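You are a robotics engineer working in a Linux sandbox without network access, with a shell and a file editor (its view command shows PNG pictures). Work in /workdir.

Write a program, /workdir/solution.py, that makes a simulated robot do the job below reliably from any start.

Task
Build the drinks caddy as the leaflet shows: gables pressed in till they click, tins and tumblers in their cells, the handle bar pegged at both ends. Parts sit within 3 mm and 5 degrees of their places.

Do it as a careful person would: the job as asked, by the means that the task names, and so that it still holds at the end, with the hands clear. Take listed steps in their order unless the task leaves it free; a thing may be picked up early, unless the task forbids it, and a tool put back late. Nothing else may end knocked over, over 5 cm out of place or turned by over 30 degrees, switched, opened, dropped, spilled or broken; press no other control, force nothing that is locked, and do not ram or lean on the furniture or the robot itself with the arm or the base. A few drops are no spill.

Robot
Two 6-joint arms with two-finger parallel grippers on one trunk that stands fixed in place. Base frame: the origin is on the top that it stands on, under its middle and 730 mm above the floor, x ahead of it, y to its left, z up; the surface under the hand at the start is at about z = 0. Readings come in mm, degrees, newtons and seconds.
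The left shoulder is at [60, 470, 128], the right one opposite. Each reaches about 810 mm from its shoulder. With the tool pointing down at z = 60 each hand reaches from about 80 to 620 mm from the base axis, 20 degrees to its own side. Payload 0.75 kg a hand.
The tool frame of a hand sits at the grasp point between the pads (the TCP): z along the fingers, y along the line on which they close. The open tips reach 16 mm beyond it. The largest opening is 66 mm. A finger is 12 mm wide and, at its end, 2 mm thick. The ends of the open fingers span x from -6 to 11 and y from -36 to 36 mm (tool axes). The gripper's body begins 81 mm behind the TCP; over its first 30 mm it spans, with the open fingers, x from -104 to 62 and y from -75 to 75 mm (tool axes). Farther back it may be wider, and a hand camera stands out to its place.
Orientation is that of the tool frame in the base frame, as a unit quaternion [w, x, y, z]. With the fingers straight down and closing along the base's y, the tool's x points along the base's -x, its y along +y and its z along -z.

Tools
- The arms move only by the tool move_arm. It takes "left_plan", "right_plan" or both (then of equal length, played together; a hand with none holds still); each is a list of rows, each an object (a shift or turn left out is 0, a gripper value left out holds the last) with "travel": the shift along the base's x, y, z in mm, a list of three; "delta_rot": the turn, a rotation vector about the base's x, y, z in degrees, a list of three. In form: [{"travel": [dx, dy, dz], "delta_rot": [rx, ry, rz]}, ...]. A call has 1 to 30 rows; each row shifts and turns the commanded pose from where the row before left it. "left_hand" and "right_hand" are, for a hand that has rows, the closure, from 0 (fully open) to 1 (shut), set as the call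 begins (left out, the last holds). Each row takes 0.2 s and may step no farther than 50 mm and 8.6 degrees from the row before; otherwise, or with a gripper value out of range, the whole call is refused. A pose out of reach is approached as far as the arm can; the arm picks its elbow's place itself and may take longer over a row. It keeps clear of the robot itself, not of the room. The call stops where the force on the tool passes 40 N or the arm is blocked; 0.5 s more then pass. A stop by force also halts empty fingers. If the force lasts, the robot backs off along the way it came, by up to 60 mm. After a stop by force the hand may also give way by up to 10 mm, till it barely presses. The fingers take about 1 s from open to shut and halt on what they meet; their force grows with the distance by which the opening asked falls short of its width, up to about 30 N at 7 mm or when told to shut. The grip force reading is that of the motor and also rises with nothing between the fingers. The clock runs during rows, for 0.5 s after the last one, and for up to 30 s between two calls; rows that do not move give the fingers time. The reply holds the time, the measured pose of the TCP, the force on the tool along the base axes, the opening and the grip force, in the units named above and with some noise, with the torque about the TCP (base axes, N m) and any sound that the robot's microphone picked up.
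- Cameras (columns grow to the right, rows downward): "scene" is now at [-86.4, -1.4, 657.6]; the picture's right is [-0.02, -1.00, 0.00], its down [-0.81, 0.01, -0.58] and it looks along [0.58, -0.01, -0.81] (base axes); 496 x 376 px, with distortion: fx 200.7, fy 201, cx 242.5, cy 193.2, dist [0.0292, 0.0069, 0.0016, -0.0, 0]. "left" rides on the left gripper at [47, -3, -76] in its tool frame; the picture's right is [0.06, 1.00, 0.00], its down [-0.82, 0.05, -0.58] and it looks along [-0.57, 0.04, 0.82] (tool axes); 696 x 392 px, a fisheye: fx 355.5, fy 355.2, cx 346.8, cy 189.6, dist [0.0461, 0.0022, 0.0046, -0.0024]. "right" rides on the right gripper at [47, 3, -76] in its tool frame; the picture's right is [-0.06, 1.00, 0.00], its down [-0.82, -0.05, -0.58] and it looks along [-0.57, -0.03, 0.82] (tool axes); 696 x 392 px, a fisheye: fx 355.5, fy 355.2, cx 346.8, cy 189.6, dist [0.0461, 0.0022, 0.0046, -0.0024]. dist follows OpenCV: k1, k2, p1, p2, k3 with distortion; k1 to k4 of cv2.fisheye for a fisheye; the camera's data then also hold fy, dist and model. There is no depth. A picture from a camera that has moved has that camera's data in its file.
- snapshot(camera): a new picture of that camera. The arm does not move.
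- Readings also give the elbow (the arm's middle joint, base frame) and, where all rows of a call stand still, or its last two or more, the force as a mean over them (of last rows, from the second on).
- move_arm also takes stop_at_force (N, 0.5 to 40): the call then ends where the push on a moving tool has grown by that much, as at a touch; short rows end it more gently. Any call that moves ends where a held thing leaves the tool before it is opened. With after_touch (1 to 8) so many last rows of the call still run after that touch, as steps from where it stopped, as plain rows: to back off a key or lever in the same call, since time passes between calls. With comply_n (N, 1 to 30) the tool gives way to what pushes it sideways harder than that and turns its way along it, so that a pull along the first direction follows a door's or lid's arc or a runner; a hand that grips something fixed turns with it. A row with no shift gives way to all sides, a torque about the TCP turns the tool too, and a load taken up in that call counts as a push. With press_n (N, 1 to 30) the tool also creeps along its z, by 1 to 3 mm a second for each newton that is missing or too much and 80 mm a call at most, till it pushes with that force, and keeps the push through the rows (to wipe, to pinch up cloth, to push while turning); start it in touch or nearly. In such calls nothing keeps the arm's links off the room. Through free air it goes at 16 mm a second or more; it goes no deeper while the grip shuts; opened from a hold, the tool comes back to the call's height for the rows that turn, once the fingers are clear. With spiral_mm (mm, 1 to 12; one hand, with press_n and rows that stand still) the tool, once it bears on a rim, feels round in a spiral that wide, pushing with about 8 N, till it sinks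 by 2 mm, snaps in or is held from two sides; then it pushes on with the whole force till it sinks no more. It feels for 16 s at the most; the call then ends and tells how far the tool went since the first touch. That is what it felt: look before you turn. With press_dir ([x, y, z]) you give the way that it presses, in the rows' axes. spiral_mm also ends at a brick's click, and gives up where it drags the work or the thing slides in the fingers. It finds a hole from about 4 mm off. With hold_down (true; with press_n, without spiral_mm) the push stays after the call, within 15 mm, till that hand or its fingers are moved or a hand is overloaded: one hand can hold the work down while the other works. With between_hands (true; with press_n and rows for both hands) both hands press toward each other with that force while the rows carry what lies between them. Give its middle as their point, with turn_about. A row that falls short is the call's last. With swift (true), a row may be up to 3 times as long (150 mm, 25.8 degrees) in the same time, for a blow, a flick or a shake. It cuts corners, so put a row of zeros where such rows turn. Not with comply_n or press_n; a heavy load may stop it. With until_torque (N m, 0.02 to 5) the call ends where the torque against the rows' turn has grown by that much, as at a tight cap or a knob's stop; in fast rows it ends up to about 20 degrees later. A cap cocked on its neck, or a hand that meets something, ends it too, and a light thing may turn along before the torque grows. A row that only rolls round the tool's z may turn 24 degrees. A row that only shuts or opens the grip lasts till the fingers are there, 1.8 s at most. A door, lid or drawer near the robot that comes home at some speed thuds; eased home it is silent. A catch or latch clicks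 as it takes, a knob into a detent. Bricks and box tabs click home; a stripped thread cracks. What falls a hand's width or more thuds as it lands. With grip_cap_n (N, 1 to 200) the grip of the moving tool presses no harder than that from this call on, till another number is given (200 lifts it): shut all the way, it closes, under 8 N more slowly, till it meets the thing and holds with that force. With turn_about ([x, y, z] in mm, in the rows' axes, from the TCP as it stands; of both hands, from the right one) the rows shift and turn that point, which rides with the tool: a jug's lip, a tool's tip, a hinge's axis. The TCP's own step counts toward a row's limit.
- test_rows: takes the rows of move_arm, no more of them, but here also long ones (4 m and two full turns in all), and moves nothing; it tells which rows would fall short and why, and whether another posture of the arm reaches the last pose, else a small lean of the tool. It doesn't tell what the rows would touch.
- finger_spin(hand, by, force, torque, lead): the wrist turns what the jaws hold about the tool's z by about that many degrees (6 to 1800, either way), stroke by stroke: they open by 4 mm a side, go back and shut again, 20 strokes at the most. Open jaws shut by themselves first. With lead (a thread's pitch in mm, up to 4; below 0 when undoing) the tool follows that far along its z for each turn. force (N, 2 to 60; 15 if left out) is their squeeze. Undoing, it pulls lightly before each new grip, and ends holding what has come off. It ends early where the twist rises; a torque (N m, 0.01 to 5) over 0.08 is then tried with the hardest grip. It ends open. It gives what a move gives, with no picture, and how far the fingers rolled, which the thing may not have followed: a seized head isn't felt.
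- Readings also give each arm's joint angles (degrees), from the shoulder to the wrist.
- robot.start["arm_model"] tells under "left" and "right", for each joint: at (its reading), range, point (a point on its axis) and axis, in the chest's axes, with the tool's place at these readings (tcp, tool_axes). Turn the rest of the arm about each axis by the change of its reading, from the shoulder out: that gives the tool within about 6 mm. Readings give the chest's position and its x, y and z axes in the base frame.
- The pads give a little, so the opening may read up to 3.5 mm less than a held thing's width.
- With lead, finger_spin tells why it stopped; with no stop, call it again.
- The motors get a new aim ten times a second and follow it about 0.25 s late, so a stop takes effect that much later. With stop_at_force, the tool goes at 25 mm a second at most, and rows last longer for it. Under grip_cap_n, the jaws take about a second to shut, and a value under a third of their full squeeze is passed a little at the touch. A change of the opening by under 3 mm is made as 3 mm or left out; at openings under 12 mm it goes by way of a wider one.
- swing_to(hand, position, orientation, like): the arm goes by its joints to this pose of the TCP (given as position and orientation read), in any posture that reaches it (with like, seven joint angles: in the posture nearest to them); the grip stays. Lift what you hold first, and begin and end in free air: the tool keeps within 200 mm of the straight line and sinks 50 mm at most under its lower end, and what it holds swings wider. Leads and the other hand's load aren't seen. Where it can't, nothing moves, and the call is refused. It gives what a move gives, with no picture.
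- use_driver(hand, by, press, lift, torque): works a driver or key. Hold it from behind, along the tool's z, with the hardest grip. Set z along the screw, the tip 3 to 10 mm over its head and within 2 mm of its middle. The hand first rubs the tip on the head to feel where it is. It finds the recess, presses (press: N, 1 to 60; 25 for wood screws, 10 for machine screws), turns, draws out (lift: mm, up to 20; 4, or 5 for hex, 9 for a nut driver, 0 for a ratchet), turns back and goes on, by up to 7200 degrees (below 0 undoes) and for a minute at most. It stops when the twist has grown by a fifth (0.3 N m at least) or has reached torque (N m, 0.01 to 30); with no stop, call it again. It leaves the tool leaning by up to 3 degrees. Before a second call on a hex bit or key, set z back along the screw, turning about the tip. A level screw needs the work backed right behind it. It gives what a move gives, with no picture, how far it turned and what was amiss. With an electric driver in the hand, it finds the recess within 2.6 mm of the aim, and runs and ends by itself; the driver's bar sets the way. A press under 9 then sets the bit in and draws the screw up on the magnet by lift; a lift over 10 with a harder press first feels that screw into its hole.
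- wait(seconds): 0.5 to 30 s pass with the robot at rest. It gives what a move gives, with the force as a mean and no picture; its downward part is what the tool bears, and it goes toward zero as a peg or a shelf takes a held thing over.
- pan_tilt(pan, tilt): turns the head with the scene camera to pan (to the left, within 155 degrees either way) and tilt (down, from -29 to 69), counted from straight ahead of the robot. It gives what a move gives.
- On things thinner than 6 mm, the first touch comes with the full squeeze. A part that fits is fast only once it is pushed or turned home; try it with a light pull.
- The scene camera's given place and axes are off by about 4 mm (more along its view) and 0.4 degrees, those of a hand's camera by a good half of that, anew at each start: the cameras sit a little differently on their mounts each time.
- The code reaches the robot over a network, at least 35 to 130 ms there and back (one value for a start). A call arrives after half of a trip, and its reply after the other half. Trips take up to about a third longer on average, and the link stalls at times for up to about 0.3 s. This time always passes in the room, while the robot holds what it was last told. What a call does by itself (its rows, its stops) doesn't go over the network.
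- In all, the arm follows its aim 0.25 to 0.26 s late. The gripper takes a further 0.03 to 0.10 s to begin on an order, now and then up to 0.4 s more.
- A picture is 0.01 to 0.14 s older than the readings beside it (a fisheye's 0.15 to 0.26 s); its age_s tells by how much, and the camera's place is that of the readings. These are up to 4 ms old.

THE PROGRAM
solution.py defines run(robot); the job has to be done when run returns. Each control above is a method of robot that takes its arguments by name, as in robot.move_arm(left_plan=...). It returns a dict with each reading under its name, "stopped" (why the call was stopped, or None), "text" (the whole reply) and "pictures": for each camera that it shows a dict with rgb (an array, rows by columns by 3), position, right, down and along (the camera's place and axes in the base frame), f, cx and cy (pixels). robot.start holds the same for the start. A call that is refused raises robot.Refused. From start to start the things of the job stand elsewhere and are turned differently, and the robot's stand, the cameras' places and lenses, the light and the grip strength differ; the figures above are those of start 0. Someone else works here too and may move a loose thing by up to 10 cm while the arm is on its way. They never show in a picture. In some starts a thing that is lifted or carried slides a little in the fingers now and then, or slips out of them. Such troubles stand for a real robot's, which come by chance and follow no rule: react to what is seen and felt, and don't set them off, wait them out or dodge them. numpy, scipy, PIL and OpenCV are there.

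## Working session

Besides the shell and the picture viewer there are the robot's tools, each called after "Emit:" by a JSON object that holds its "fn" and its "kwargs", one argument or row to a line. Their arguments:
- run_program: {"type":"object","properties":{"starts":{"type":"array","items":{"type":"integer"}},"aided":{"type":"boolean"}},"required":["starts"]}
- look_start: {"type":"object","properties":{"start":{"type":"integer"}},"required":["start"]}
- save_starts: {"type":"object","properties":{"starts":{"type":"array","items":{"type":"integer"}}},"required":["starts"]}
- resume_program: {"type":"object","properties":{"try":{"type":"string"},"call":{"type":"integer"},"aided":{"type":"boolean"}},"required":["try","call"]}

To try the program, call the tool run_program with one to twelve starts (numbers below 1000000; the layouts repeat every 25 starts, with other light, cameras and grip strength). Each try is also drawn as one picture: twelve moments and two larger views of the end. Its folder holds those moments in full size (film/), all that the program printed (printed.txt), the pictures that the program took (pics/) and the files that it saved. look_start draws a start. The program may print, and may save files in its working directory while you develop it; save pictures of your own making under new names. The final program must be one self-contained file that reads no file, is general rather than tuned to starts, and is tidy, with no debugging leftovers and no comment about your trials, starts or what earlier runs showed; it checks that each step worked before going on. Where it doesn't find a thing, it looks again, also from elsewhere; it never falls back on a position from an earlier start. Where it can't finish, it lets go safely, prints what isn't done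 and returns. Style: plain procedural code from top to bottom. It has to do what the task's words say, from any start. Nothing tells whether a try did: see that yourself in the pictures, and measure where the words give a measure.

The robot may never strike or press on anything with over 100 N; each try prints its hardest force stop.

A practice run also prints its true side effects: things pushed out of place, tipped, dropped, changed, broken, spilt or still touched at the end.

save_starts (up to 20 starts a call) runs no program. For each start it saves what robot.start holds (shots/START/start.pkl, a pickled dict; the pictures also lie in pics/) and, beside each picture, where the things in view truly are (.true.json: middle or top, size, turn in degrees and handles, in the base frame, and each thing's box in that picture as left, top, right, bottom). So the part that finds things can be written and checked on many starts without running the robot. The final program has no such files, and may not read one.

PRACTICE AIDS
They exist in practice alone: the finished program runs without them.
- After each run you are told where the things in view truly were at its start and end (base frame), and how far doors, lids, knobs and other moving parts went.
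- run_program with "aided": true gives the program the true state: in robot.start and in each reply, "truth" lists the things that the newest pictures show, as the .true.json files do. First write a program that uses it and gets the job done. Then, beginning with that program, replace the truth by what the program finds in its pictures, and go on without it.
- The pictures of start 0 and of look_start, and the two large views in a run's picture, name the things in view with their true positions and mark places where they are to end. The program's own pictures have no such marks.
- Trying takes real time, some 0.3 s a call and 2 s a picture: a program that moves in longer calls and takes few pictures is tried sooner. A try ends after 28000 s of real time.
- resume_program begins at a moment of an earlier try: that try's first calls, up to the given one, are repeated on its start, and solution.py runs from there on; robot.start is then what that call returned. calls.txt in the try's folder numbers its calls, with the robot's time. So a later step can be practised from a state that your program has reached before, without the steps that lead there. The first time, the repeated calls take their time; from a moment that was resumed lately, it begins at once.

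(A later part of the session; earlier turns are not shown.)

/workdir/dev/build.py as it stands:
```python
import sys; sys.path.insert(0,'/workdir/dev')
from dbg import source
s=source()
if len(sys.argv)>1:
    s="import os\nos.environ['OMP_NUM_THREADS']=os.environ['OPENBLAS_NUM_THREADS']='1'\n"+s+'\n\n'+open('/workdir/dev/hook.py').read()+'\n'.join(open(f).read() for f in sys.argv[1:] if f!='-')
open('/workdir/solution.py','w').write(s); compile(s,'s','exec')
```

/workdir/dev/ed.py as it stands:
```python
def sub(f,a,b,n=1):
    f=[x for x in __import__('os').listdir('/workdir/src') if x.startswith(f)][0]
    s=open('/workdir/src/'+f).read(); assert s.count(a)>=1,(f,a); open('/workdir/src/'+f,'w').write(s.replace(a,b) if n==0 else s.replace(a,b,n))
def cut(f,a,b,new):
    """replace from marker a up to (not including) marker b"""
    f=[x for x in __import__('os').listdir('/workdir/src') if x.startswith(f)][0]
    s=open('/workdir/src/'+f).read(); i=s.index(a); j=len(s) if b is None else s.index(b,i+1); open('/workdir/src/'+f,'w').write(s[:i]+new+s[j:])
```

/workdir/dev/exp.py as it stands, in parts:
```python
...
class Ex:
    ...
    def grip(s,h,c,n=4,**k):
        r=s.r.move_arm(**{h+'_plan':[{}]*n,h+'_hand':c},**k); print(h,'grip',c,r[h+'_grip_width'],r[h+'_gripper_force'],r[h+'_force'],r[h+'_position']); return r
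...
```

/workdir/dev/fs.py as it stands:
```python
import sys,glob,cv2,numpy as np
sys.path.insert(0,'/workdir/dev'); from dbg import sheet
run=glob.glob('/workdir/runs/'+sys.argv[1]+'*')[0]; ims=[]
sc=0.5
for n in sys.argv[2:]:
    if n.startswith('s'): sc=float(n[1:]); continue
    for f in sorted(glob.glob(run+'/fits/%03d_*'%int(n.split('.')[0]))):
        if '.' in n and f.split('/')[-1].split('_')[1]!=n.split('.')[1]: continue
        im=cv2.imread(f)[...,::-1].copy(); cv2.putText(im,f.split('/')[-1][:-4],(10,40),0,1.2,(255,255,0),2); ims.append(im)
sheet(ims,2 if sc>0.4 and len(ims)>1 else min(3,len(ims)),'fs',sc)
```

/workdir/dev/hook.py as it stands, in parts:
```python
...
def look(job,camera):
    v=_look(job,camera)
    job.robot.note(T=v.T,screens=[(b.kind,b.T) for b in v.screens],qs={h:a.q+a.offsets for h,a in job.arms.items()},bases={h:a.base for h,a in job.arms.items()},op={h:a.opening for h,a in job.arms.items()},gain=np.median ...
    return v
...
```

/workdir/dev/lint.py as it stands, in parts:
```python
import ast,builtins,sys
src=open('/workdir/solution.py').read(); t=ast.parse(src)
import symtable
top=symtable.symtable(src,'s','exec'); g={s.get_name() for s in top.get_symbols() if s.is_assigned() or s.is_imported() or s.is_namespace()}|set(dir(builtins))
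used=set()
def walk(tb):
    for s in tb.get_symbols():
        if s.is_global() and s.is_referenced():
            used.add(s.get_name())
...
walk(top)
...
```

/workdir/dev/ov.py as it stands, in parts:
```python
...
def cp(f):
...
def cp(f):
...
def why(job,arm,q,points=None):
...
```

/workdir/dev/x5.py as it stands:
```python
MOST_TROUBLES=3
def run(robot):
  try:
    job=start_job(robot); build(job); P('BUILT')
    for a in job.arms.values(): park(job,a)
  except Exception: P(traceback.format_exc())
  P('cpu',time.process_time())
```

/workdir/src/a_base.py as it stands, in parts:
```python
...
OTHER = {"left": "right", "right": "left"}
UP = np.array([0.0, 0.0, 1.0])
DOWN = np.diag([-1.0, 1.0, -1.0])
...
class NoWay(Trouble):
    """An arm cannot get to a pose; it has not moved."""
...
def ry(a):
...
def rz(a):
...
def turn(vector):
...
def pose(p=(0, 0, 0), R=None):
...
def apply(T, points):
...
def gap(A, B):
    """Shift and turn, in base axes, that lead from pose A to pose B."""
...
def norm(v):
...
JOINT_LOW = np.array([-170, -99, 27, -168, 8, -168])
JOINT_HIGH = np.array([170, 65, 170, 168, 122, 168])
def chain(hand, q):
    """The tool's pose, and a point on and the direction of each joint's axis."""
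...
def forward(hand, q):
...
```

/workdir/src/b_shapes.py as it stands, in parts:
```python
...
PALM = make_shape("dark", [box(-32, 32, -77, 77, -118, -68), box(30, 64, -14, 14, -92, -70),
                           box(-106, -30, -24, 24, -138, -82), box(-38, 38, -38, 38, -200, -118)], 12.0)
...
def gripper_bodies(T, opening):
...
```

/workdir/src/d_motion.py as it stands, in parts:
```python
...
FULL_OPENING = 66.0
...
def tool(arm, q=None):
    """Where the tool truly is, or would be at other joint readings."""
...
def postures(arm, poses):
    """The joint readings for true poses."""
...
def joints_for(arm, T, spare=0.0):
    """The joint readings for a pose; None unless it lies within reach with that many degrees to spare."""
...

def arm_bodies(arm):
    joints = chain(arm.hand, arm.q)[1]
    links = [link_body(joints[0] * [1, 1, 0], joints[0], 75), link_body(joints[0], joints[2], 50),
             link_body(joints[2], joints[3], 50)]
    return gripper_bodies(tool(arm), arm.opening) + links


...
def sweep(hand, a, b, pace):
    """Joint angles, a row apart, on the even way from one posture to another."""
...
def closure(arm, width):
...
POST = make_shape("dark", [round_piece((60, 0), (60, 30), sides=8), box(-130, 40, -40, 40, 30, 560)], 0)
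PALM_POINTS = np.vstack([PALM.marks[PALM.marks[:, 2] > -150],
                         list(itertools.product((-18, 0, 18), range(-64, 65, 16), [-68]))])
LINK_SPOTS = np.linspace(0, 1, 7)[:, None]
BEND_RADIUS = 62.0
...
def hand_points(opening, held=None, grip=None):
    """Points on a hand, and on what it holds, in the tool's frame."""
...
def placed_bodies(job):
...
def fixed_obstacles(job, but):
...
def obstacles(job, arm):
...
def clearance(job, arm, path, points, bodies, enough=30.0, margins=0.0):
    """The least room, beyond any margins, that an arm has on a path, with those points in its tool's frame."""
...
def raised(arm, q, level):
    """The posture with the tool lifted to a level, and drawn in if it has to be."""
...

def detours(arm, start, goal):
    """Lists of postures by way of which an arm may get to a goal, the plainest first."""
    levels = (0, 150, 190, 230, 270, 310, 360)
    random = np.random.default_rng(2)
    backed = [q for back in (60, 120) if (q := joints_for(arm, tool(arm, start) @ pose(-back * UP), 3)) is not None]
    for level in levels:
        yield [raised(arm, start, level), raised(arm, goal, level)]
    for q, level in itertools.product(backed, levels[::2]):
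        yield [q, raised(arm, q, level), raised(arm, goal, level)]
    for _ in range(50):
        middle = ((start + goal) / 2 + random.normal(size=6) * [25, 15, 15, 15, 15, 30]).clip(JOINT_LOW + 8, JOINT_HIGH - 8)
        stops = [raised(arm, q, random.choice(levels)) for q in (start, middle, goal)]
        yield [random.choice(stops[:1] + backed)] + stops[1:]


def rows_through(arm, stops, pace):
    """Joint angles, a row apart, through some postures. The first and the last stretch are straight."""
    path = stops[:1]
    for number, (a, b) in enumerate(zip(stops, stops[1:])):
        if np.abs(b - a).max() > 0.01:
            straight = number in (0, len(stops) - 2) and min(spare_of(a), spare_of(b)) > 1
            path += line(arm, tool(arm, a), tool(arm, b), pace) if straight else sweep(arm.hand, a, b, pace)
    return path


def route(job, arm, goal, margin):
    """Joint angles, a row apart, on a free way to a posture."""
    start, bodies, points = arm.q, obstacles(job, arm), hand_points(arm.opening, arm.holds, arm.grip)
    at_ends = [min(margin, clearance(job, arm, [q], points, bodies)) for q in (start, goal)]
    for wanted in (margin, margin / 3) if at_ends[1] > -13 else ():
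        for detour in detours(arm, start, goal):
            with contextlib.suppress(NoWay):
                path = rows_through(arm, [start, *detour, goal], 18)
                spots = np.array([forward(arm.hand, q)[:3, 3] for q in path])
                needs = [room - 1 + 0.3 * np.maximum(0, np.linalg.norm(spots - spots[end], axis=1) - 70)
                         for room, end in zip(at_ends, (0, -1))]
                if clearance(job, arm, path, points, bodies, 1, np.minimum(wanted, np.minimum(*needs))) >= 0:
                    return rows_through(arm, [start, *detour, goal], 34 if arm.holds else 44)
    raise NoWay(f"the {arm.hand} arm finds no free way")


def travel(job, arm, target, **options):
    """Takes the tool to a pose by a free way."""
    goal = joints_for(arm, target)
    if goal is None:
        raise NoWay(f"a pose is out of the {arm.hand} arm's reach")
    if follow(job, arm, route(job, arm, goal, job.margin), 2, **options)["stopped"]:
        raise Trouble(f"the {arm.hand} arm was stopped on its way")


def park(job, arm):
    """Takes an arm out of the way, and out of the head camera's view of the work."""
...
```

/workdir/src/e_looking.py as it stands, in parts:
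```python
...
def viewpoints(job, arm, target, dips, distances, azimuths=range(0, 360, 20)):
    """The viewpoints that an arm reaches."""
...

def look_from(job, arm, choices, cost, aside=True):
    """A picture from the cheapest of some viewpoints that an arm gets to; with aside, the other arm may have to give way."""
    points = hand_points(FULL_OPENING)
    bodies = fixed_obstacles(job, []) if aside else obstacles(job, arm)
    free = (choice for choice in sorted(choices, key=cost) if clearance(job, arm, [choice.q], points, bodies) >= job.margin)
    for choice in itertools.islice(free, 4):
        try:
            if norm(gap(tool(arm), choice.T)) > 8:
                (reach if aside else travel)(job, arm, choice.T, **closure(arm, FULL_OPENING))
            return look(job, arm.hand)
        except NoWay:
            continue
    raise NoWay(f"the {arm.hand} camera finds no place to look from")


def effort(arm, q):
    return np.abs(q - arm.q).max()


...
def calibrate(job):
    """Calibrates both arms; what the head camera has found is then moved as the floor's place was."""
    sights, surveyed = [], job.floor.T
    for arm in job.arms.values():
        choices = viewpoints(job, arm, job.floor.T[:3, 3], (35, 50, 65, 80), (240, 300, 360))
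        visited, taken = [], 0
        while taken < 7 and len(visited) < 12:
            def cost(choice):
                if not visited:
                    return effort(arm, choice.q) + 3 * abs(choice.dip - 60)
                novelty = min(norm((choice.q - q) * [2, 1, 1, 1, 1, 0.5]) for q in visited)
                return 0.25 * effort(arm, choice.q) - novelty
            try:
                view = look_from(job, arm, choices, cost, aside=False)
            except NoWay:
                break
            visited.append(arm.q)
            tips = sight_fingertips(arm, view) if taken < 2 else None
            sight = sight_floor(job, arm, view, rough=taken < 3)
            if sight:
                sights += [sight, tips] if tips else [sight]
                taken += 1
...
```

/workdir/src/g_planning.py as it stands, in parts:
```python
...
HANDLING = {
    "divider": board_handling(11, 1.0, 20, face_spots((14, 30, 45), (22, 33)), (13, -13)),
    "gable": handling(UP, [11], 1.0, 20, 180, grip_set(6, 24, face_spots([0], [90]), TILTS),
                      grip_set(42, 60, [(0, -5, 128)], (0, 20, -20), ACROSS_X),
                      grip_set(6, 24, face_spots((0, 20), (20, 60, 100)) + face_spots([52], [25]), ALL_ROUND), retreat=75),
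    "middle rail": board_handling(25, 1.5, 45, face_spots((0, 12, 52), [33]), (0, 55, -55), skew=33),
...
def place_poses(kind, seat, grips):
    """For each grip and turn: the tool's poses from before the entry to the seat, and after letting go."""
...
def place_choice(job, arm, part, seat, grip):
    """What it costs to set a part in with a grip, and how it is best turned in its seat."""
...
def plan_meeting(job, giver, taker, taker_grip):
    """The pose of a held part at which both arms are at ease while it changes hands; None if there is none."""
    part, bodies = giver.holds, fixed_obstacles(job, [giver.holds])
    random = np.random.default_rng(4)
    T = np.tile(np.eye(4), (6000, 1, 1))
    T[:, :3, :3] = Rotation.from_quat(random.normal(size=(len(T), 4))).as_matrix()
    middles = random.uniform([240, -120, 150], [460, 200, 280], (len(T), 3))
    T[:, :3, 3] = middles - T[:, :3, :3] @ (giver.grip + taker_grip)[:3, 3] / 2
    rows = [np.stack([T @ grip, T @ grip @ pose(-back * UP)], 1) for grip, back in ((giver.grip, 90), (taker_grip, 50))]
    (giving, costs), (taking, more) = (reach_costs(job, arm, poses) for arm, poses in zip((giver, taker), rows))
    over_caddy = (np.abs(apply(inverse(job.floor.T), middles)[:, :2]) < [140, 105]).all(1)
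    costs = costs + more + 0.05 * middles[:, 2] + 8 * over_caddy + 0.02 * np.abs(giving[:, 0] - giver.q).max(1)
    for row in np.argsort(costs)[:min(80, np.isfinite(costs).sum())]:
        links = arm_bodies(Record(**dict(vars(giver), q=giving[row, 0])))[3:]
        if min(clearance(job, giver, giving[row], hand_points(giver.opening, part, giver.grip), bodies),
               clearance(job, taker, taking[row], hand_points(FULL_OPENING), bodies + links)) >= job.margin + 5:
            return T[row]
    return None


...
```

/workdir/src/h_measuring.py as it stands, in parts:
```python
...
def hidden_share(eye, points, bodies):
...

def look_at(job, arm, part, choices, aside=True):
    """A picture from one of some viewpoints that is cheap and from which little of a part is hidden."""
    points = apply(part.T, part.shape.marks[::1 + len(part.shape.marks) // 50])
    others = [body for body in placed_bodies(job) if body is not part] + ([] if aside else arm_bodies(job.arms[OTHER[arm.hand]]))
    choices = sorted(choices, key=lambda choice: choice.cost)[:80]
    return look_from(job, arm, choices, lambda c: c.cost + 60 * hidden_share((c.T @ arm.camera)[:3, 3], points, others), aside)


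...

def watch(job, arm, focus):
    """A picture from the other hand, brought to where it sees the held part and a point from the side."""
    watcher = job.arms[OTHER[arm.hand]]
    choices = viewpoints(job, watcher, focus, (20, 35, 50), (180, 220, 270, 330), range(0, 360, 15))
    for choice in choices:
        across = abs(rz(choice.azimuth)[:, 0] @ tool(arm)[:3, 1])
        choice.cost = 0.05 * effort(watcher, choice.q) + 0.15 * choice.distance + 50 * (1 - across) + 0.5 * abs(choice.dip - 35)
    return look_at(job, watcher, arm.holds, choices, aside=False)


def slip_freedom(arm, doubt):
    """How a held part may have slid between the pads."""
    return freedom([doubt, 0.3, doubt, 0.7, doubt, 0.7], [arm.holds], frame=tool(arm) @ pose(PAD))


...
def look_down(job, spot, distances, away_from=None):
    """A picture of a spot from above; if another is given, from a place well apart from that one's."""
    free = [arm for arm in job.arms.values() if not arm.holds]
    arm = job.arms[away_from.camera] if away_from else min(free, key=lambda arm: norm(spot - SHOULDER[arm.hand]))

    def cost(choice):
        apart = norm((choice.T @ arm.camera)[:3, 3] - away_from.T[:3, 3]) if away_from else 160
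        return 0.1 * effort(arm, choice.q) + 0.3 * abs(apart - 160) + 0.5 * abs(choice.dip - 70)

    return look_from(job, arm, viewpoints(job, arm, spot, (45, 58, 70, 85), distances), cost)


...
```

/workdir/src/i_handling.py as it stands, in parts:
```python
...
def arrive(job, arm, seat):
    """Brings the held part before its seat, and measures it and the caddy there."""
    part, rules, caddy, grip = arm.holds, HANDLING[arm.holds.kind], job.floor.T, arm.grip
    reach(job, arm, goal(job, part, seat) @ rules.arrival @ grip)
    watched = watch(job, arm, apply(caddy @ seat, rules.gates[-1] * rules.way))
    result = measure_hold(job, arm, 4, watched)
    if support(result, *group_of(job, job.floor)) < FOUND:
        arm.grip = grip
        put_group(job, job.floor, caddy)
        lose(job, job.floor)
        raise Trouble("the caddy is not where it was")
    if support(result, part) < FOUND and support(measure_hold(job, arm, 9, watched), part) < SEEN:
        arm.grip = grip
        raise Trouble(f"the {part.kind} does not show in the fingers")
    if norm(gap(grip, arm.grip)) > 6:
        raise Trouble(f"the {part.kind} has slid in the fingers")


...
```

```bash
cd /workdir && ./lg 024 "====" 75 | grep -v "held moved" | cut -c1-130
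```

```text
[0 0] ==== gable
[6 356] fit 1 measure_hold fl:82 di:62 di:75 ga:70 ga:77 err 1.5 firm 0.48
[7 358] at 27 [0.9 -0.4 27.3 0.2 -0.1 0.3] [1.6 11.5 0.5]
[8 360] at 19 [0.8 0.6 20.2 0.1 -0 -0.3] [0.8 0.4 3.4]
[10 360] fit 2 measure_hold fl:82 di:59 di:77 ga:65 ga:66 err 1.3 firm 0.43
[11 362] at 15.5 [1.4 -0.4 15.5 -0 -0.1 -0.1] [0.9 1.6 3.2]
[12 363] at 13 [1.1 0.5 13.3 0 -0.1 -0.1] [0.6 0.9 3.3]
[13 364] at 16 [0.3 -0.9 15.9 -0.3 -0 0.3] [-0.8 -4.9 0 ]
[14 365] at 13 [-0 0 12.8 0 0.1 -0.1] [1.7 5.4 2.3]
[15 366] at 5 [-0.2 -0.2 4.1 0 0.1 -0.1] [0.6 0.6 4.3]
[16 368] at -1.5 [-0.5 0.9 1 0.3 0.2 -0.1] [-0.3 -3.6 7.9]
[17 371] bear [-0 -0 -5] [-0.5 0.9 1 0.3 0.2 -0.2] [-0.6 -2.9 11.7]
[18 373] KEY heard snap
[18 373] bear [-0 -0 -10] [0.3 0.5 -0.3 0.3 0.2 -0.3] [1.7 0.8 19.5]
[19 376] bear [0 0 0] [0.3 0.4 -0.3 0.3 0.2 -0.3] [0.3 0.5 7.1]
[21 376] fit 3 measure_hold fl:85 di:69 di:80 ga:60 ga:58 err 1.1 firm 0.40
[24 380] fit 4 confirm fl:82 di:71 di:66 ga:80 ga:79 err 0.8 firm 0.47
[24 380] after [('gab', ([-0 , 0.1, -0 ])), ('gab', ([0 , -0.2, 0.1]))] [210 20 59]
[24 380] checkpoint 190
[24 380] ==== middle rail
[26 386] fit 5 confirm ra:36 mi:90 si:81 si:75 err 1.4 firm 0.56
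[28 389] fit 6 confirm ra:36 mi:91 si:64 si:72 err 1.2 firm 0.40
[28 389] grasp middle rail right 6 [240.1 -240.4 11.9] lean 0 tool [0 -0 -1]
[33 397] got [-0.1 0 0.5 -0 -0 0 ] 4.8
[39 414] fit 7 measure_hold fl:76 di:78 di:68 ga:66 ga:79 mi:79 err 1.2 firm 0.67
[40 418] at 66 [-1 -1 66.5 0.1 -0.1 -0 ] [-3.6 -8.8 -2 ]
[41 420] at 33 [-0.2 -0.5 33.8 0 -0 -0 ] [0.9 1.7 4 ]
[43 420] fit 8 measure_hold fl:83 di:85 di:71 ga:70 ga:76 mi:78 err 1.5 firm 0.47
[44 422] at 29.5 [0.2 0 29.7 0 -0.1 -0 ] [-2 -10.1 -0.5]
[45 423] at 27 [-0.9 0 25.9 -0 0.1 -0.1] [0.5 -0.6 2.2]
[46 425] at 19 [-0.5 0.1 18.9 -0.1 0.3 -0.1] [0.6 1.3 3 ]
[47 428] at -1.5 [1.4 0.7 7 0.1 -0.3 -0 ] [1.6 6.9 18.7]
[49 428] fit 9 measure_hold fl:81 di:52 di:71 ga:71 ga:74 mi:75 err 2.6 firm 0.39
[50 429] at 5 [2.2 0.4 7 0.1 -0.3 -0.2] [5.1 14 8.9]
[51 431] at -1.5 [2.6 0.2 6.4 0.1 -0.6 -0.2] [3.5 8.8 17 ]
[52 433] bear [-0 -0 -5] [2.5 0.2 6.4 0.1 -0.7 -0.2] [1.5 1.3 15.1]
[53 436] bear [-0 -0 -10] [2.5 0.2 6.4 0.1 -0.7 -0.2] [-2.2 -12 12.9]
[54 439] bear [0 0 0] [2.7 0.3 6.5 0.1 -0.6 -0.2] [0 -5 7.5]
[56 439] fit 10 measure_hold fl:77 di:61 di:69 ga:60 ga:71 mi:71 err 2.0 firm 0.40
[57 440] at 5 [2.1 -0.2 6.9 -0.1 -0.3 0.2] [4.9 14.7 0.7]
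[58 442] at -1.5 [3 0.1 6.3 0 -0.6 0.1] [1.5 1.9 14.2]
[59 445] bear [-0 -0 -5] [3.4 0.1 6 0 -0.7 0.1] [-1.3 -6.1 10.3]
[60 447] bear [-0 -0 -10] [3.3 0 6.1 0 -0.6 0.1] [-3.1 -9.2 13.4]
[61 450] bear [0 0 0] [3.5 0.2 6.4 0 -0.5 0 ] [-0.2 0.1 7 ]
[63 450] fit 11 measure_hold fl:79 di:64 di:62 ga:66 ga:74 mi:71 err 2.0 firm 0.36
[64 451] at 5 [2.3 0.2 6.4 0.1 -0.2 0.2] [4.1 15.1 0 ]
[65 453] at -1.5 [2.8 0.1 5.7 0.2 -0.6 0.2] [2.1 3.4 9.9]
[66 456] bear [-0 -0 -5] [2.8 0.2 5.7 0.2 -0.7 0.2] [0.9 2 11.7]
[67 458] bear [-0 -0 -10] [2.9 0.1 5.7 0.2 -0.7 0.1] [1.7 6 16.2]
[68 461] bear [0 0 0] [2.6 0.2 5.9 0.2 -0.5 0.1] [-2.8 -8.1 -0.5]
[70 461] fit 12 measure_hold fl:81 di:67 di:65 ga:60 ga:74 mi:72 err 1.4 firm 0.34
[71 464] at 5 [1.2 0.2 6 -0.1 -0.2 -0.1] [4.8 14.6 0.2]
[72 467] at 70 [0.1 0.7 67.4 -0.1 0.3 0.2] [0 0.6 -5.3]
[72 467] TROUBLE middle rail the middle rail does not go home ['set_in', 'bring_home']
[72 467] checkpoint 238
[72 467] ==== middle rail
[74 475] TROUBLE middle rail the left camera finds no place to look from ['set_in', 'arrive', 'watch', 'look_at']
[74 475] checkpoint 240
[74 475] ==== middle rail
[75 477] TROUBLE middle rail the left camera finds no place to look from ['set_in', 'arrive', 'watch', 'look_at']
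[75 477] checkpoint 241
[75 477] ==== middle rail
[76 478] TROUBLE middle rail the left camera finds no place to look from ['set_in', 'arrive', 'watch', 'look_at']
[76 478] checkpoint 242
[76 478] Traceback (most recent call last):
 File "solution.py", line 2297, in run
```

```bash
cd /workdir && python dev/fs.py 024 9 s0.6
```

```text
(no output)
```

View /workdir/v/fs.png

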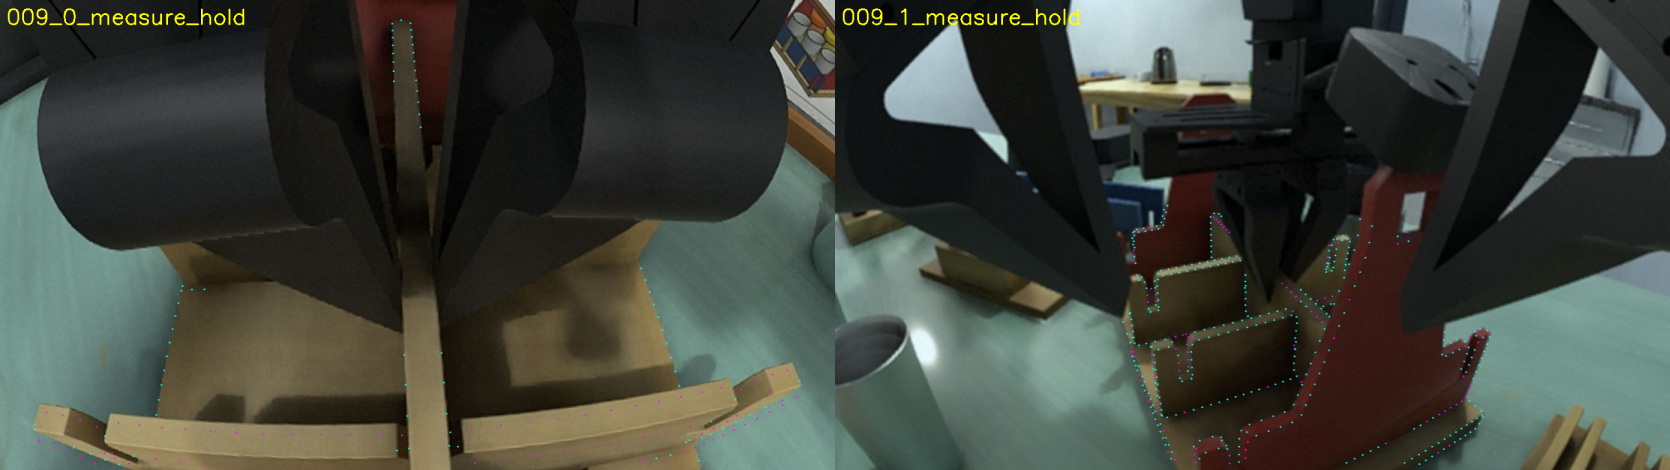

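```bash
cd /workdir/dev && export OMP_NUM_THREADS=1 OPENBLAS_NUM_THREADS=1; cat > t1.py <<'EOF'
from ov import *
job=cp('024/cp_240')
for a in job.arms.values(): print(a.hand,a.q,tool(a)[:3,3],tool(a)[:3,2],a.opening,why(job,a,a.q))
a=job.arms['right']; w=job.arms['left']
focus=apply(job.floor.T,25*UP)
ch=viewpoints(job,w,focus,(20,35,50),(180,220,270,330),range(0,360,15))
for c in ch:
    across=abs(rz(c.azimuth)[:,0]@tool(a)[:3,1]); c.cost=0.05*effort(w,c.q)+0.15*c.distance+50*(1-across)+0.5*abs(c.dip-35)
ch.sort(key=lambda c:c.cost); print(len(ch))
ok=[(i,c.azimuth,c.dip,c.distance,round(c.cost)) for i,c in enumerate(ch) if clearance(job,w,[c.q],hand_points(66),obstacles(job,w))>=15]; print(ok[:12])
print(len(PALM_POINTS),len(hand_points(66)))
EOF
python t1.py
```

```text
left [-12.92 -29.46  99.11  -0.41  96.47  -1.91] [288.11 417.91 330.28] [ 0.24 -0.05 -0.97] 66.1 [(30.0, 'bar'), (30.0, 'berry tin'), (30.0, 'divider')]
right [ 73.55  33.09  61.51  -0.41  85.61 -21.56] [206.18  23.71 127.04] [ 0.    0.02 -1.  ] 4.8 [(np.float64(15.4), 'gable'), (np.float64(17.5), 'gable'), (np.float64(19.5), 'divider')]
163
[(80, 210, 20, 270, 60), (84, 210, 35, 330, 61), (102, 225, 20, 270, 67), (105, 225, 35, 330, 68), (107, 210, 20, 330, 69), (109, 315, 20, 270, 69), (113, 330, 20, 330, 70), (123, 225, 20, 330, 76), (126, 240, 20, 270, 77), (128, 240, 35, 330, 77), (143, 240, 20, 330, 86), (147, 255, 20, 270, 88)]
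181 417
```

```bash
cd /workdir/dev && export OMP_NUM_THREADS=1 OPENBLAS_NUM_THREADS=1; python - <<'EOF'
from ed import *
cut('e','def look_from(','def effort(','''def free_viewpoints(job, arm, choices, cost, avoided=()):
    """Those of some viewpoints at which an arm is clear of all things, the cheapest first."""
    points, bodies = hand_points(FULL_OPENING), fixed_obstacles(job, []) + list(avoided)
    return (choice for choice in sorted(choices, key=cost) if clearance(job, arm, [choice.q], points, bodies) >= job.margin)


def look_from(job, arm, choices, go_there=reach):
    """A picture from the first of some viewpoints that an arm gets to."""
    for choice in itertools.islice(choices, 4):
        with contextlib.suppress(NoWay):
            if norm(gap(tool(arm), choice.T)) > 8 or arm.opening < FULL_OPENING - 3:
                go_there(job, arm, choice.T, **closure(arm, FULL_OPENING))
            return look(job, arm.hand)
    raise NoWay(f"the {arm.hand} camera finds no place to look from")


''')
sub('e','view = look_from(job, arm, choices, cost, aside=False)','view = look_from(job, arm, free_viewpoints(job, arm, choices, cost, parked), travel)')
sub('e','visited, taken = [], 0','visited, taken, parked = [], 0, arm_bodies(job.arms[OTHER[arm.hand]])')
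cut('h','def look_at(','def slip_freedom(','''def telling_viewpoints(job, arm, part, choices, cost, avoided=(), screens=()):
    """Free viewpoints that are cheap and from which little of a part is hidden, the best first."""
    points = apply(part.T, part.shape.marks[::1 + len(part.shape.marks) // 50])
    others = [body for body in placed_bodies(job) if body is not part] + list(screens)
    free = itertools.islice(free_viewpoints(job, arm, choices, cost, avoided), 40)
    return sorted(free, key=lambda choice: cost(choice) + 60 * hidden_share((choice.T @ arm.camera)[:3, 3], points, others))


def inspect(job, arm, part, near):
    """A picture of a part from a slanting viewpoint that lies near a posture."""
    def cost(choice):
        slant = 0.7 if HANDLING[part.kind].round else abs(rz(choice.azimuth)[:, 0] @ part.T[:3, 1])
        return 0.3 * np.abs(choice.q - near).max() + 0.1 * choice.distance + 40 * abs(slant - 0.7)

    choices = viewpoints(job, arm, apply(part.T, part.shape.marks).mean(0), (50, 65, 80), (210, 250, 300))
    return look_from(job, arm, telling_viewpoints(job, arm, part, choices, lambda choice: cost(choice) + choice.dip // 80 * 15))


def watch(job, arm, focus, poses):
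    """A picture from the other hand, brought to where it sees a point from the side and is clear of the arm's next poses."""
    def cost(choice):
        across = abs(rz(choice.azimuth)[:, 0] @ tool(arm)[:3, 1])
        return 0.05 * effort(watcher, choice.q) + 0.15 * choice.distance + 50 * (1 - across) + 0.5 * abs(choice.dip - 35)

    watcher = job.arms[OTHER[arm.hand]]
    choices = viewpoints(job, watcher, focus, (20, 35, 50), (180, 220, 270, 330), range(0, 360, 15))
    avoided = [body for q in postures(arm, poses) for body in arm_bodies(arm, q)]
    try:
        return look_from(job, watcher, telling_viewpoints(job, watcher, arm.holds, choices, cost, avoided, arm_bodies(arm)), travel)
    except NoWay:
        park(job, watcher)
        return look(job, watcher.hand)


''')
sub('h','return look_from(job, arm, viewpoints(job, arm, spot, (45, 58, 70, 85), distances), cost)','return look_from(job, arm, free_viewpoints(job, arm, viewpoints(job, arm, spot, (45, 58, 70, 85), distances), cost))')
sub('d','''def arm_bodies(arm):
    joints = chain(arm.hand, arm.q)[1]''','''def arm_bodies(arm, q=None):
    joints = chain(arm.hand, arm.q if q is None else q)[1]''')
sub('d','return gripper_bodies(tool(arm), arm.opening) + links','return gripper_bodies(tool(arm, q), arm.opening) + links')
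sub('g','arm_bodies(Record(**dict(vars(giver), q=giving[row, 0])))[3:]','arm_bodies(giver, giving[row, 0])[3:]')
sub('i','''    watched = watch(job, arm, apply(caddy @ seat, rules.gates[-1] * rules.way))''','''    watched = watch(job, arm, apply(caddy @ seat, rules.gates[-1] * rules.way), place_poses(part.kind, caddy @ seat, grip[None])[0, 0])''')
sub('d','''PALM_POINTS = np.vstack([PALM.marks[PALM.marks[:, 2] > -150],
                         list(itertools.product((-18, 0, 18), range(-64, 65, 16), [-68]))])''','''PALM_POINTS = np.vstack([PALM.marks[PALM.marks[:, 2] > -150],
                         [(x, y + x / 4, -68) for x in (-20, -7, 7, 20) for y in range(-64, 65, 13)],
                         [(x + y / 4, y, -82) for x in range(-100, -35, 9) for y in (-12, 0, 12)]])''')
EOF
sed -i 's/^def watch(/def watch(/' ../src/h_measuring.py; cd ..; python dev/build.py dev/x5.py; python dev/lint.py; echo /workdir/runs/024_start40/cp_190.pkl > dev/resume.txt
```

```text
unused ['FINGER', 'FINGERTIP']
long 
```

Emit:
{"fn": "resume_program", "kwargs": {
  "try": "024_start40",
  "call": 190
}}

```text
start 40: the program ran to its end; ended at 493 s after 66 calls; force stops 0; side effects: caddy side0 is still touched; picture: runs/025_start40/film.png
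truly, at the start (base frame, mm): caddy floor middle [224.0, 25.0, 6.0], turned -4.0 degrees; divider middle [252.0, 248.0, 41.0], turned -110.0 degrees; side rail middle [152.0, -266.0, 35.0], turned -74.0 degrees; handle peg middle [278.0, -199.0, 40.0], turned 106.0 degrees; divider middle [237.0, 205.0, 41.0], turned -110.0 degrees; side rail middle [195.0, -254.0, 35.0], turned -74.0 degrees; handle peg middle [295.0, -257.0, 40.0], turned 106.0 degrees; middle rail middle [239.0, -241.0, 35.0], turned -74.0 degrees; handle bar middle [485.0, 25.0, 8.0], turned -86.0 degrees; orange powder tin middle [496.0, 292.0, 44.0], turned 3.0 degrees; steel tumbler middle [408.0, -73.0, 42.0], turned -168.0 degrees; lemon powder tin middle [404.0, 159.0, 44.0], turned 118.0 degrees; steel tumbler middle [435.0, -210.0, 42.0], turned -94.0 degrees; berry powder tin middle [453.0, 408.0, 44.0], turned -135.0 degrees; steel tumbler middle [567.0, -328.0, 42.0], turned -70.0 degrees; gable middle [283.0, 332.0, 89.0], turned -110.0 degrees
truly, at the end (base frame, mm): caddy floor middle [209.0, 20.0, 6.0], turned 59.0 degrees; divider middle [226.0, 48.0, 32.0], turned 59.0 degrees; side rail middle [152.0, -265.0, 81.0], turned -74.0 degrees; handle peg middle [278.0, -199.0, 40.0], turned 106.0 degrees; divider middle [192.0, -8.0, 32.0], turned -121.0 degrees; side rail middle [266.0, -14.0, 37.0], turned -121.0 degrees; handle peg middle [295.0, -257.0, 40.0], turned 106.0 degrees; middle rail middle [209.0, 20.0, 37.0], turned -121.0 degrees; handle bar middle [485.0, 25.0, 8.0], turned -86.0 degrees; orange powder tin middle [496.0, 292.0, 44.0], turned 3.0 degrees; steel tumbler middle [408.0, -73.0, 42.0], turned -168.0 degrees; lemon powder tin middle [404.0,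 159.0, 44.0], turned 118.0 degrees; steel tumbler middle [435.0, -210.0, 42.0], turned -94.0 degrees; berry powder tin middle [453.0, 408.0, 44.0], turned -135.0 degrees; steel tumbler middle [567.0, -328.0, 42.0], turned -70.0 degrees; gable middle [260.0, 105.0, 80.0], turned -121.0 degrees
Trying again: the right arm finds no free way.
Trying again: the right arm finds no free way.
Trying again: the right arm finds no free way.
```

```bash
cd /workdir && ./lg 025 "====" 75 | grep -v -E "held moved|checkpoint" | cut -c1-130 | sed -n '1,48p'; cd dev; export OMP_NUM_THREADS=1 OPENBLAS_NUM_THREADS=1; cat > t1.py <<'EOF'
from ov import *
import glob
f=sorted(glob.glob('/workdir/runs/025*/cp_*'))[-1]; job=cp('025/'+f.split('/')[-1][:-4])
for a in job.arms.values(): print(a.hand,a.q,tool(a)[:3,3],tool(a)[:3,2],a.opening,why(job,a,a.q))
a=job.arms['right']; p=a.holds; pl=place_choice(job,a,p,job.plan.seat,a.grip); print(pl.cost,a.grip[:3,2:].T)
g=postures(a,job.floor.T@job.plan.seat@pl.turn@HANDLING[p.kind].arrival@a.grip); print(g,why(job,a,g))
pts=hand_points(a.opening,a.holds,a.grip)
for d in list(detours(a,a.q,g))[:7]:
    path=rows_through(a,[a.q,*d,g],18); c=[why(job,a,q)[0] for q in path]; i=int(np.argmin([x[0] for x in c])); print(len(path),i,c[i],tool(a,path[i])[:3,3],path[i])
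EOF
python t1.py
```

```text
[0 0] ==== middle rail
[3 389] fit 1 confirm ra:43 mi:86 si:69 si:74 err 2.0 firm 0.51
[5 392] fit 2 confirm ra:31 mi:82 si:68 si:74 err 1.7 firm 0.43
[5 392] grasp middle rail right 6 [239.5 -237.9 9.7] lean 0 tool [-0.07 0.25 -0.97]
[10 400] got [-0.2 0 -1.1 -0 -0.1 -0 ] 5.0
[16 420] fit 3 measure_hold fl:84 di:77 di:60 ga:81 ga:60 mi:84 err 1.6 firm 0.73
[17 423] at 66 [-0.6 0.5 66.9 0 0.2 0.2] [-2.1 -8.3 -0.6]
[18 425] at 33 [-0.5 0.1 33.7 0 0.1 -0.1] [-0.8 -0.8 2.9]
[20 425] fit 4 measure_hold fl:88 di:79 di:65 ga:70 ga:45 mi:89 err 1.6 firm 0.85
[21 427] at 29.5 [-0.7 0.6 29.3 0.1 0.1 -0.1] [0.7 0.5 2.8]
[22 428] at 27 [0.1 0.9 26.8 0.1 0.1 0 ] [0.8 2.4 4.4]
[23 430] at 19 [0.5 -0.2 19.2 -0.1 0 -0.3] [-0.6 1.7 3.8]
[24 433] at -1.5 [0.6 -0.1 0.3 0.1 -0.1 -0.1] [0.4 0.8 10.3]
[26 433] fit 5 measure_hold fl:89 di:86 di:66 ga:66 ga:53 mi:75 err 1.2 firm 0.63
[29 436] fit 6 confirm fl:82 di:85 di:67 ga:0 ga:0 mi:91 err 1.2 firm 0.83
[29 436] after [('mid', ([0 , -0.1, 0.1]))] [211 20 59]
[29 436] ==== side rail
[31 441] fit 7 confirm ra:47 si:84 si:84 err 1.8 firm 0.54
[33 444] fit 8 confirm ra:34 si:90 si:84 err 1.1 firm 0.47
[33 444] grasp side rail right 6 [196.8 -252.6 11.7] lean 0 tool [0 -0 -1]
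[38 452] got [-0.2 0 -0.7 -0 -0 0 ] 4.8
[43 461] fit 9 measure_hold fl:76 di:88 di:77 ga:76 ga:54 mi:80 si:93 err 1.2 firm 0.93
[44 462] at 66 [0.8 -0.4 65.4 -0.2 0.1 -0.1] [-6.1 -12.1 -3.6]
[45 465] at 33 [-0.3 -0.8 32.5 -0.3 0.3 -0.1] [1 2.6 4.1]
[47 465] fit 10 measure_hold fl:78 di:84 di:74 ga:67 ga:53 mi:82 si:78 err 0.9 firm 0.58
[48 467] at 29.5 [0 -0.2 29.1 0.1 0.1 -0.2] [1 3.1 4.6]
[49 468] at 27 [0.1 0 26.9 0 0.1 0 ] [-0.2 -0.6 3 ]
[50 470] at 19 [0.6 -0.4 21.3 -0.1 -0.1 0.1] [0.3 -0.2 6.7]
[51 472] at -1.5 [0.9 -0 0.3 0 -0.4 0 ] [1.7 2 3.6]
[53 472] fit 11 measure_hold fl:76 di:80 di:76 ga:63 ga:50 mi:80 si:70 err 1.3 firm 0.60
[56 476] fit 12 confirm fl:78 di:84 di:67 ga:0 ga:66 mi:58 si:92 err 1.5 firm 0.78
[56 476] after [('sid', ([-0 , -0.1, -0.1]))] [210 21 59]
[56 476] ==== side rail
[58 480] fit 13 confirm ra:45 si:76 err 2.3 firm 0.47
[60 483] fit 14 confirm ra:45 si:89 err 1.8 firm 0.52
[60 483] grasp side rail right 6 [153.2 -262.6 10 ] lean 0 tool [0.01 0 -1 ]
[65 491] got [0.4 -0 -0.2 0 0.1 0 ] 4.8
[66 493] TROUBLE side rail the right arm finds no free way ['set_in', 'arrive', 'reach', 'travel']
[66 493] ==== side rail
[66 493] TROUBLE side rail the right arm finds no free way ['set_in', 'arrive', 'reach', 'travel']
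[66 493] ==== side rail
[66 493] TROUBLE side rail the right arm finds no free way ['set_in', 'arrive', 'reach', 'travel']
[66 493] ==== side rail
[66 493] TROUBLE side rail the right arm finds no free way ['set_in', 'arrive', 'reach', 'travel']
[66 493] Traceback (most recent call last):
 File "solution.py", line 1100, in reach
 travel(job, arm, target, **options)
 File "solution.py", line 1028, in travel
left [-91.67  -6.19 133.26  61.21  36.01 -93.08] [151.01 104.31 111.63] [ 0.5  -0.5  -0.71] 66.1 [(np.float64(23.4), 'post'), (np.float64(29.0), 'divider'), (np.float64(29.2), 'gable')]
right [ 66.97 -18.87 135.5   -1.22  63.71 -41.2 ] [ 152.08 -260.18   98.52] [ 0.01  0.01 -1.  ] 4.8 [(np.float64(25.3), 'rail rack'), (30.0, 'bar'), (30.0, 'berry tin')]
6.572656245997578 [[ 0.    0.   -1.  ]
 [ 2.14  0.   42.84]]
[79.99 39.22 50.82 -0.67 91.02 18.29] [(np.float64(-26.7), 'palm'), (np.float64(-0.7), 'finger'), (np.float64(2.1), 'finger')]
22 21 (np.float64(-26.7), 'palm') [154.36  56.72 127.26] [79.99 39.22 50.82 -0.67 91.02 18.29]
31 30 (np.float64(-26.7), 'palm') [154.36  56.72 127.26] [79.99 39.22 50.82 -0.67 91.02 18.29]
36 35 (np.float64(-26.7), 'palm') [154.36  56.72 127.26] [79.99 39.22 50.82 -0.67 91.02 18.29]
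39 38 (np.float64(-26.7), 'palm') [154.36  56.72 127.26] [79.99 39.22 50.82 -0.67 91.02 18.29]
42 41 (np.float64(-26.7), 'palm') [154.36  56.72 127.26] [79.99 39.22 50.82 -0.67 91.02 18.29]
44 43 (np.float64(-26.7), 'palm') [154.36  56.72 127.26] [79.99 39.22 50.82 -0.67 91.02 18.29]
48 47 (np.float64(-26.7), 'palm') [154.36  56.72 127.26] [79.99 39.22 50.82 -0.67 91.02 18.29]
```

```bash
cd /workdir/dev; export OMP_NUM_THREADS=1 OPENBLAS_NUM_THREADS=1; cat > t1.py <<'EOF'
from ov import *
import glob
f=sorted(glob.glob('/workdir/runs/025*/cp_*'))[-1]; job=cp('025/'+f.split('/')[-1][:-4])
a=job.arms['left']; g=postures(a,pose([290,420,330],rz(-10)@ry(-15)@DOWN)); print(why(job,a,g))
for d in list(detours(a,a.q,g))[:15]:
  try:
    path=rows_through(a,[a.q,*d,g],18); c=[why(job,a,q)[0] for q in path]; i=int(np.argmin([x[0] for x in c])); print(len(path),i,c[i],tool(a,path[i])[:3,3],path[i])
  except NoWay as e: print(e)
EOF
python t1.py
```

```text
[(30.0, 'bar'), (30.0, 'berry tin'), (30.0, 'divider')]
29 6 (np.float64(3.0), 'gable') [257.96 158.31 163.31] [-75.13 -11.08 126.18  48.38  48.49 -73.98]
33 17 (np.float64(-3.1), 'room') [312.37 254.22 231.66] [-55.71 -19.3  115.72  28.27  65.63 -45.18]
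33 16 (np.float64(-11.5), 'room') [286.11 219.52 239.56] [-62.81 -19.79 115.19  28.53  64.21 -46.31]
34 17 (np.float64(-17.9), 'room') [272.57 209.49 260.67] [-65.06 -20.82 111.97  26.54  66.72 -43.36]
36 18 (np.float64(-21.2), 'room') [256.64 193.89 283.77] [-68.6  -20.99 108.03  25.84  69.07 -41.87]
38 21 (np.float64(-21.4), 'room') [256.65 198.67 311.4 ] [-67.52 -21.19 102.58  23.58  73.88 -37.49]
44 23 (np.float64(-14.1), 'room') [254.58 197.35 354.74] [-67.51 -19.59  92.68  22.07  81.06 -33.49]
33 15 (np.float64(-21.3), 'room') [262.59 222.97 213.1 ] [-68.85 -20.98 121.74  33.58  63.73 -56.44]
35 17 (np.float64(-31.0), 'room') [238.91 205.57 227.49] [-73.89 -22.41 120.35  32.82  64.47 -55.63]
39 20 (np.float64(-42.2), 'room') [204.76 184.24 278.31] [-80.82 -24.12 112.45  30.79  70.24 -51.21]
47 25 (np.float64(-34.3), 'room') [204.2  186.54 354.38] [-79.91 -22.51  96.13  27.33  82.27 -41.85]
33 15 (np.float64(-50.7), 'room') [196.36 210.18 225.58] [-83.57 -25.74 123.28  34.4   68.91 -61.95]
33 15 (np.float64(-50.7), 'room') [196.36 210.18 225.58] [-83.57 -25.74 123.28  34.4   68.91 -61.95]
39 21 (np.float64(-59.8), 'room') [178.29 204.13 277.14] [-87.06 -27.55 114.82  32.15  75.88 -55.83]
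48 26 (np.float64(-50.8), 'room') [175.34 203.38 353.11] [-87.04 -25.64  98.56  30.01  87.06 -46.98]
```

```bash
cd /workdir/dev; export OMP_NUM_THREADS=1 OPENBLAS_NUM_THREADS=1; python - <<'EOF'
from ed import *
cut('d','def detours(','def rows_through(','''def plain_detours(arm, start, goal):
    """Lists of postures by way of which an arm may get to a goal: up and across, or first back along the fingers."""
    levels = (0, 150, 190, 230, 270, 310, 360)
    for level in levels:
        yield [raised(arm, start, level), raised(arm, goal, level)]
    for back, level in itertools.product((60, 120), levels[::2]):
        if (q := joints_for(arm, tool(arm, start) @ pose(-back * UP), 3)) is not None:
            yield [q, raised(arm, q, level), raised(arm, goal, level)]


def winding_detours(start, goal, is_free):
    """A list of postures found by growing a random tree from either end, if the two meet."""
    def nearest(tree, q):
        return min(tree, key=lambda way: norm((way[-1] - q) * [1, 1, 1, 0.4, 0.5, 0.3]))

    random, trees = np.random.default_rng(2), ([[start]], [[goal]])
    for number in range(500):
        own, other = trees[number % 2], trees[1 - number % 2]
        aim = (own[random.integers(len(own))][-1] + random.normal(size=6) * random.choice([6, 15, 30]) * [1, 1, 1, 1.5, 1.5, 1.5])
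        way = nearest(own, aim) + [aim.clip(JOINT_LOW + 5, JOINT_HIGH - 5)]
        if is_free(*way[-2:]):
            own.append(way)
            rest = nearest(other, way[-1])
            if is_free(way[-1], rest[-1]):
                stops, kept = (way + rest[::-1])[::1 - 2 * (number % 2)], [0]
                while kept[-1] < len(stops) - 1:
                    later = range(len(stops) - 1, kept[-1] + 1, -1)
                    kept.append(next((i for i in later if is_free(stops[kept[-1]], stops[i])), kept[-1] + 1))
                yield [stops[i] for i in kept]
                return


''')
cut('d','    for wanted in (margin, margin / 3)','def travel(','''    ends = [forward(arm.hand, q)[:3, 3] for q in (start, goal)]

    def has_room(path, wanted):
        spots = np.array([forward(arm.hand, q)[:3, 3] for q in path])
        needs = [room - 1 + 0.3 * np.maximum(0, np.linalg.norm(spots - end, axis=1) - 70) for room, end in zip(at_ends, ends)]
        return clearance(job, arm, path, points, bodies, 1, np.minimum(wanted, np.minimum(*needs))) >= 0

    for wanted in (margin, margin / 3) if at_ends[1] > -13 else ():
        winding = winding_detours(start, goal, lambda a, b: has_room([b], wanted) and has_room(sweep(arm.hand, a, b, 18), wanted))
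        for detour in itertools.chain(plain_detours(arm, start, goal), winding):
            with contextlib.suppress(NoWay):
                if has_room(rows_through(arm, [start, *detour, goal], 18), wanted):
                    return rows_through(arm, [start, *detour, goal], 34 if arm.holds else 44)
    raise NoWay(f"the {arm.hand} arm finds no free way")


''')
EOF
cat > t1.py <<'EOF'
from ov import *
import glob
f=sorted(glob.glob('/workdir/runs/025*/cp_*'))[-1]; job=cp('025/'+f.split('/')[-1][:-4]); print(f)
a=job.arms['left']; g=postures(a,pose([290,420,330],rz(-10)@ry(-15)@DOWN)); t=time.time()
p=route(job,a,g,15); print(len(p),time.time()-t,min(why(job,a,q)[0] for q in p))
EOF
python t1.py; cd ..; python dev/build.py dev/x5.py; python dev/lint.py; echo /workdir/runs/025_start40/cp_256.pkl > dev/resume.txt; ls runs/025_start40/cp*
```

```text
/workdir/runs/025_start40/cp_256.pkl
32 1.1867165565490723 (np.float64(15.3), 'gable')
unused ['FINGER', 'FINGERTIP']
long 
runs/025_start40/cp_219.pkl
runs/025_start40/cp_246.pkl
runs/025_start40/cp_256.pkl
```

Emit:
{"fn": "resume_program", "kwargs": {
  "try": "025_start40",
  "call": 256
}}

```text
start 40: the program ran to its end; ended at 609 s after 59 calls; force stops 0; side effects: none; picture: runs/026_start40/film.png
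truly, at the start (base frame, mm): caddy floor middle [224.0, 25.0, 6.0], turned -4.0 degrees; divider middle [252.0, 248.0, 41.0], turned -110.0 degrees; side rail middle [152.0, -266.0, 35.0], turned -74.0 degrees; handle peg middle [278.0, -199.0, 40.0], turned 106.0 degrees; divider middle [237.0, 205.0, 41.0], turned -110.0 degrees; side rail middle [195.0, -254.0, 35.0], turned -74.0 degrees; handle peg middle [295.0, -257.0, 40.0], turned 106.0 degrees; middle rail middle [239.0, -241.0, 35.0], turned -74.0 degrees; handle bar middle [485.0, 25.0, 8.0], turned -86.0 degrees; orange powder tin middle [496.0, 292.0, 44.0], turned 3.0 degrees; steel tumbler middle [408.0, -73.0, 42.0], turned -168.0 degrees; lemon powder tin middle [404.0, 159.0, 44.0], turned 118.0 degrees; steel tumbler middle [435.0, -210.0, 42.0], turned -94.0 degrees; berry powder tin middle [453.0, 408.0, 44.0], turned -135.0 degrees; steel tumbler middle [567.0, -328.0, 42.0], turned -70.0 degrees; gable middle [283.0, 332.0, 89.0], turned -110.0 degrees
truly, at the end (base frame, mm): caddy floor middle [209.0, 19.0, 6.0], turned 59.0 degrees; divider middle [226.0, 48.0, 32.0], turned 59.0 degrees; side rail middle [152.0, 53.0, 37.0], turned -121.0 degrees; handle peg middle [278.0, -199.0, 40.0], turned 106.0 degrees; divider middle [192.0, -9.0, 32.0], turned -121.0 degrees; side rail middle [266.0, -14.0, 37.0], turned -121.0 degrees; handle peg middle [295.0, -257.0, 40.0], turned 106.0 degrees; middle rail middle [209.0, 20.0, 37.0], turned -121.0 degrees; handle bar middle [485.0, 25.0, 8.0], turned -86.0 degrees; orange powder tin middle [496.0, 292.0, 44.0], turned 3.0 degrees; steel tumbler middle [408.0, -73.0, 42.0], turned -168.0 degrees; lemon powder tin middle [404.0, 159.0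, 44.0], turned 118.0 degrees; steel tumbler middle [435.0, -210.0, 42.0], turned -94.0 degrees; berry powder tin middle [453.0, 408.0, 44.0], turned -135.0 degrees; steel tumbler middle [567.0, -328.0, 42.0], turned -70.0 degrees; gable middle [260.0, 105.0, 80.0], turned -121.0 degrees
Trying again: the orange tin is not where it was.
Trying again: the orange tin is not where it was.
Trying again: the orange tin is not where it was.
```

```bash
cd /workdir && ./lg 026 "==== orange" 14 | grep -v -E "held moved|checkpoint" | cut -c1-130; python dev/fs.py 026 5 6 7 8 s0.45
```

```text
[21 548] ==== orange tin
[25 561] fit 5 confirm or:0 err 0.0 firm 0.00
[25 561] TROUBLE orange tin the orange tin is not where it was ['take', 'confirm']
[25 561] ==== orange tin
[30 571] KEY cut short leg 1
[36 577] KEY cut short leg 1
[42 583] fit 6 confirm or:0 err 0.0 firm 0.00
[42 583] TROUBLE orange tin the orange tin is not where it was ['take', 'confirm']
[42 583] ==== orange tin
[45 587] KEY cut short leg 1
[51 592] KEY cut short leg 1
[57 602] fit 7 confirm or:0 err 0.0 firm 0.00
```

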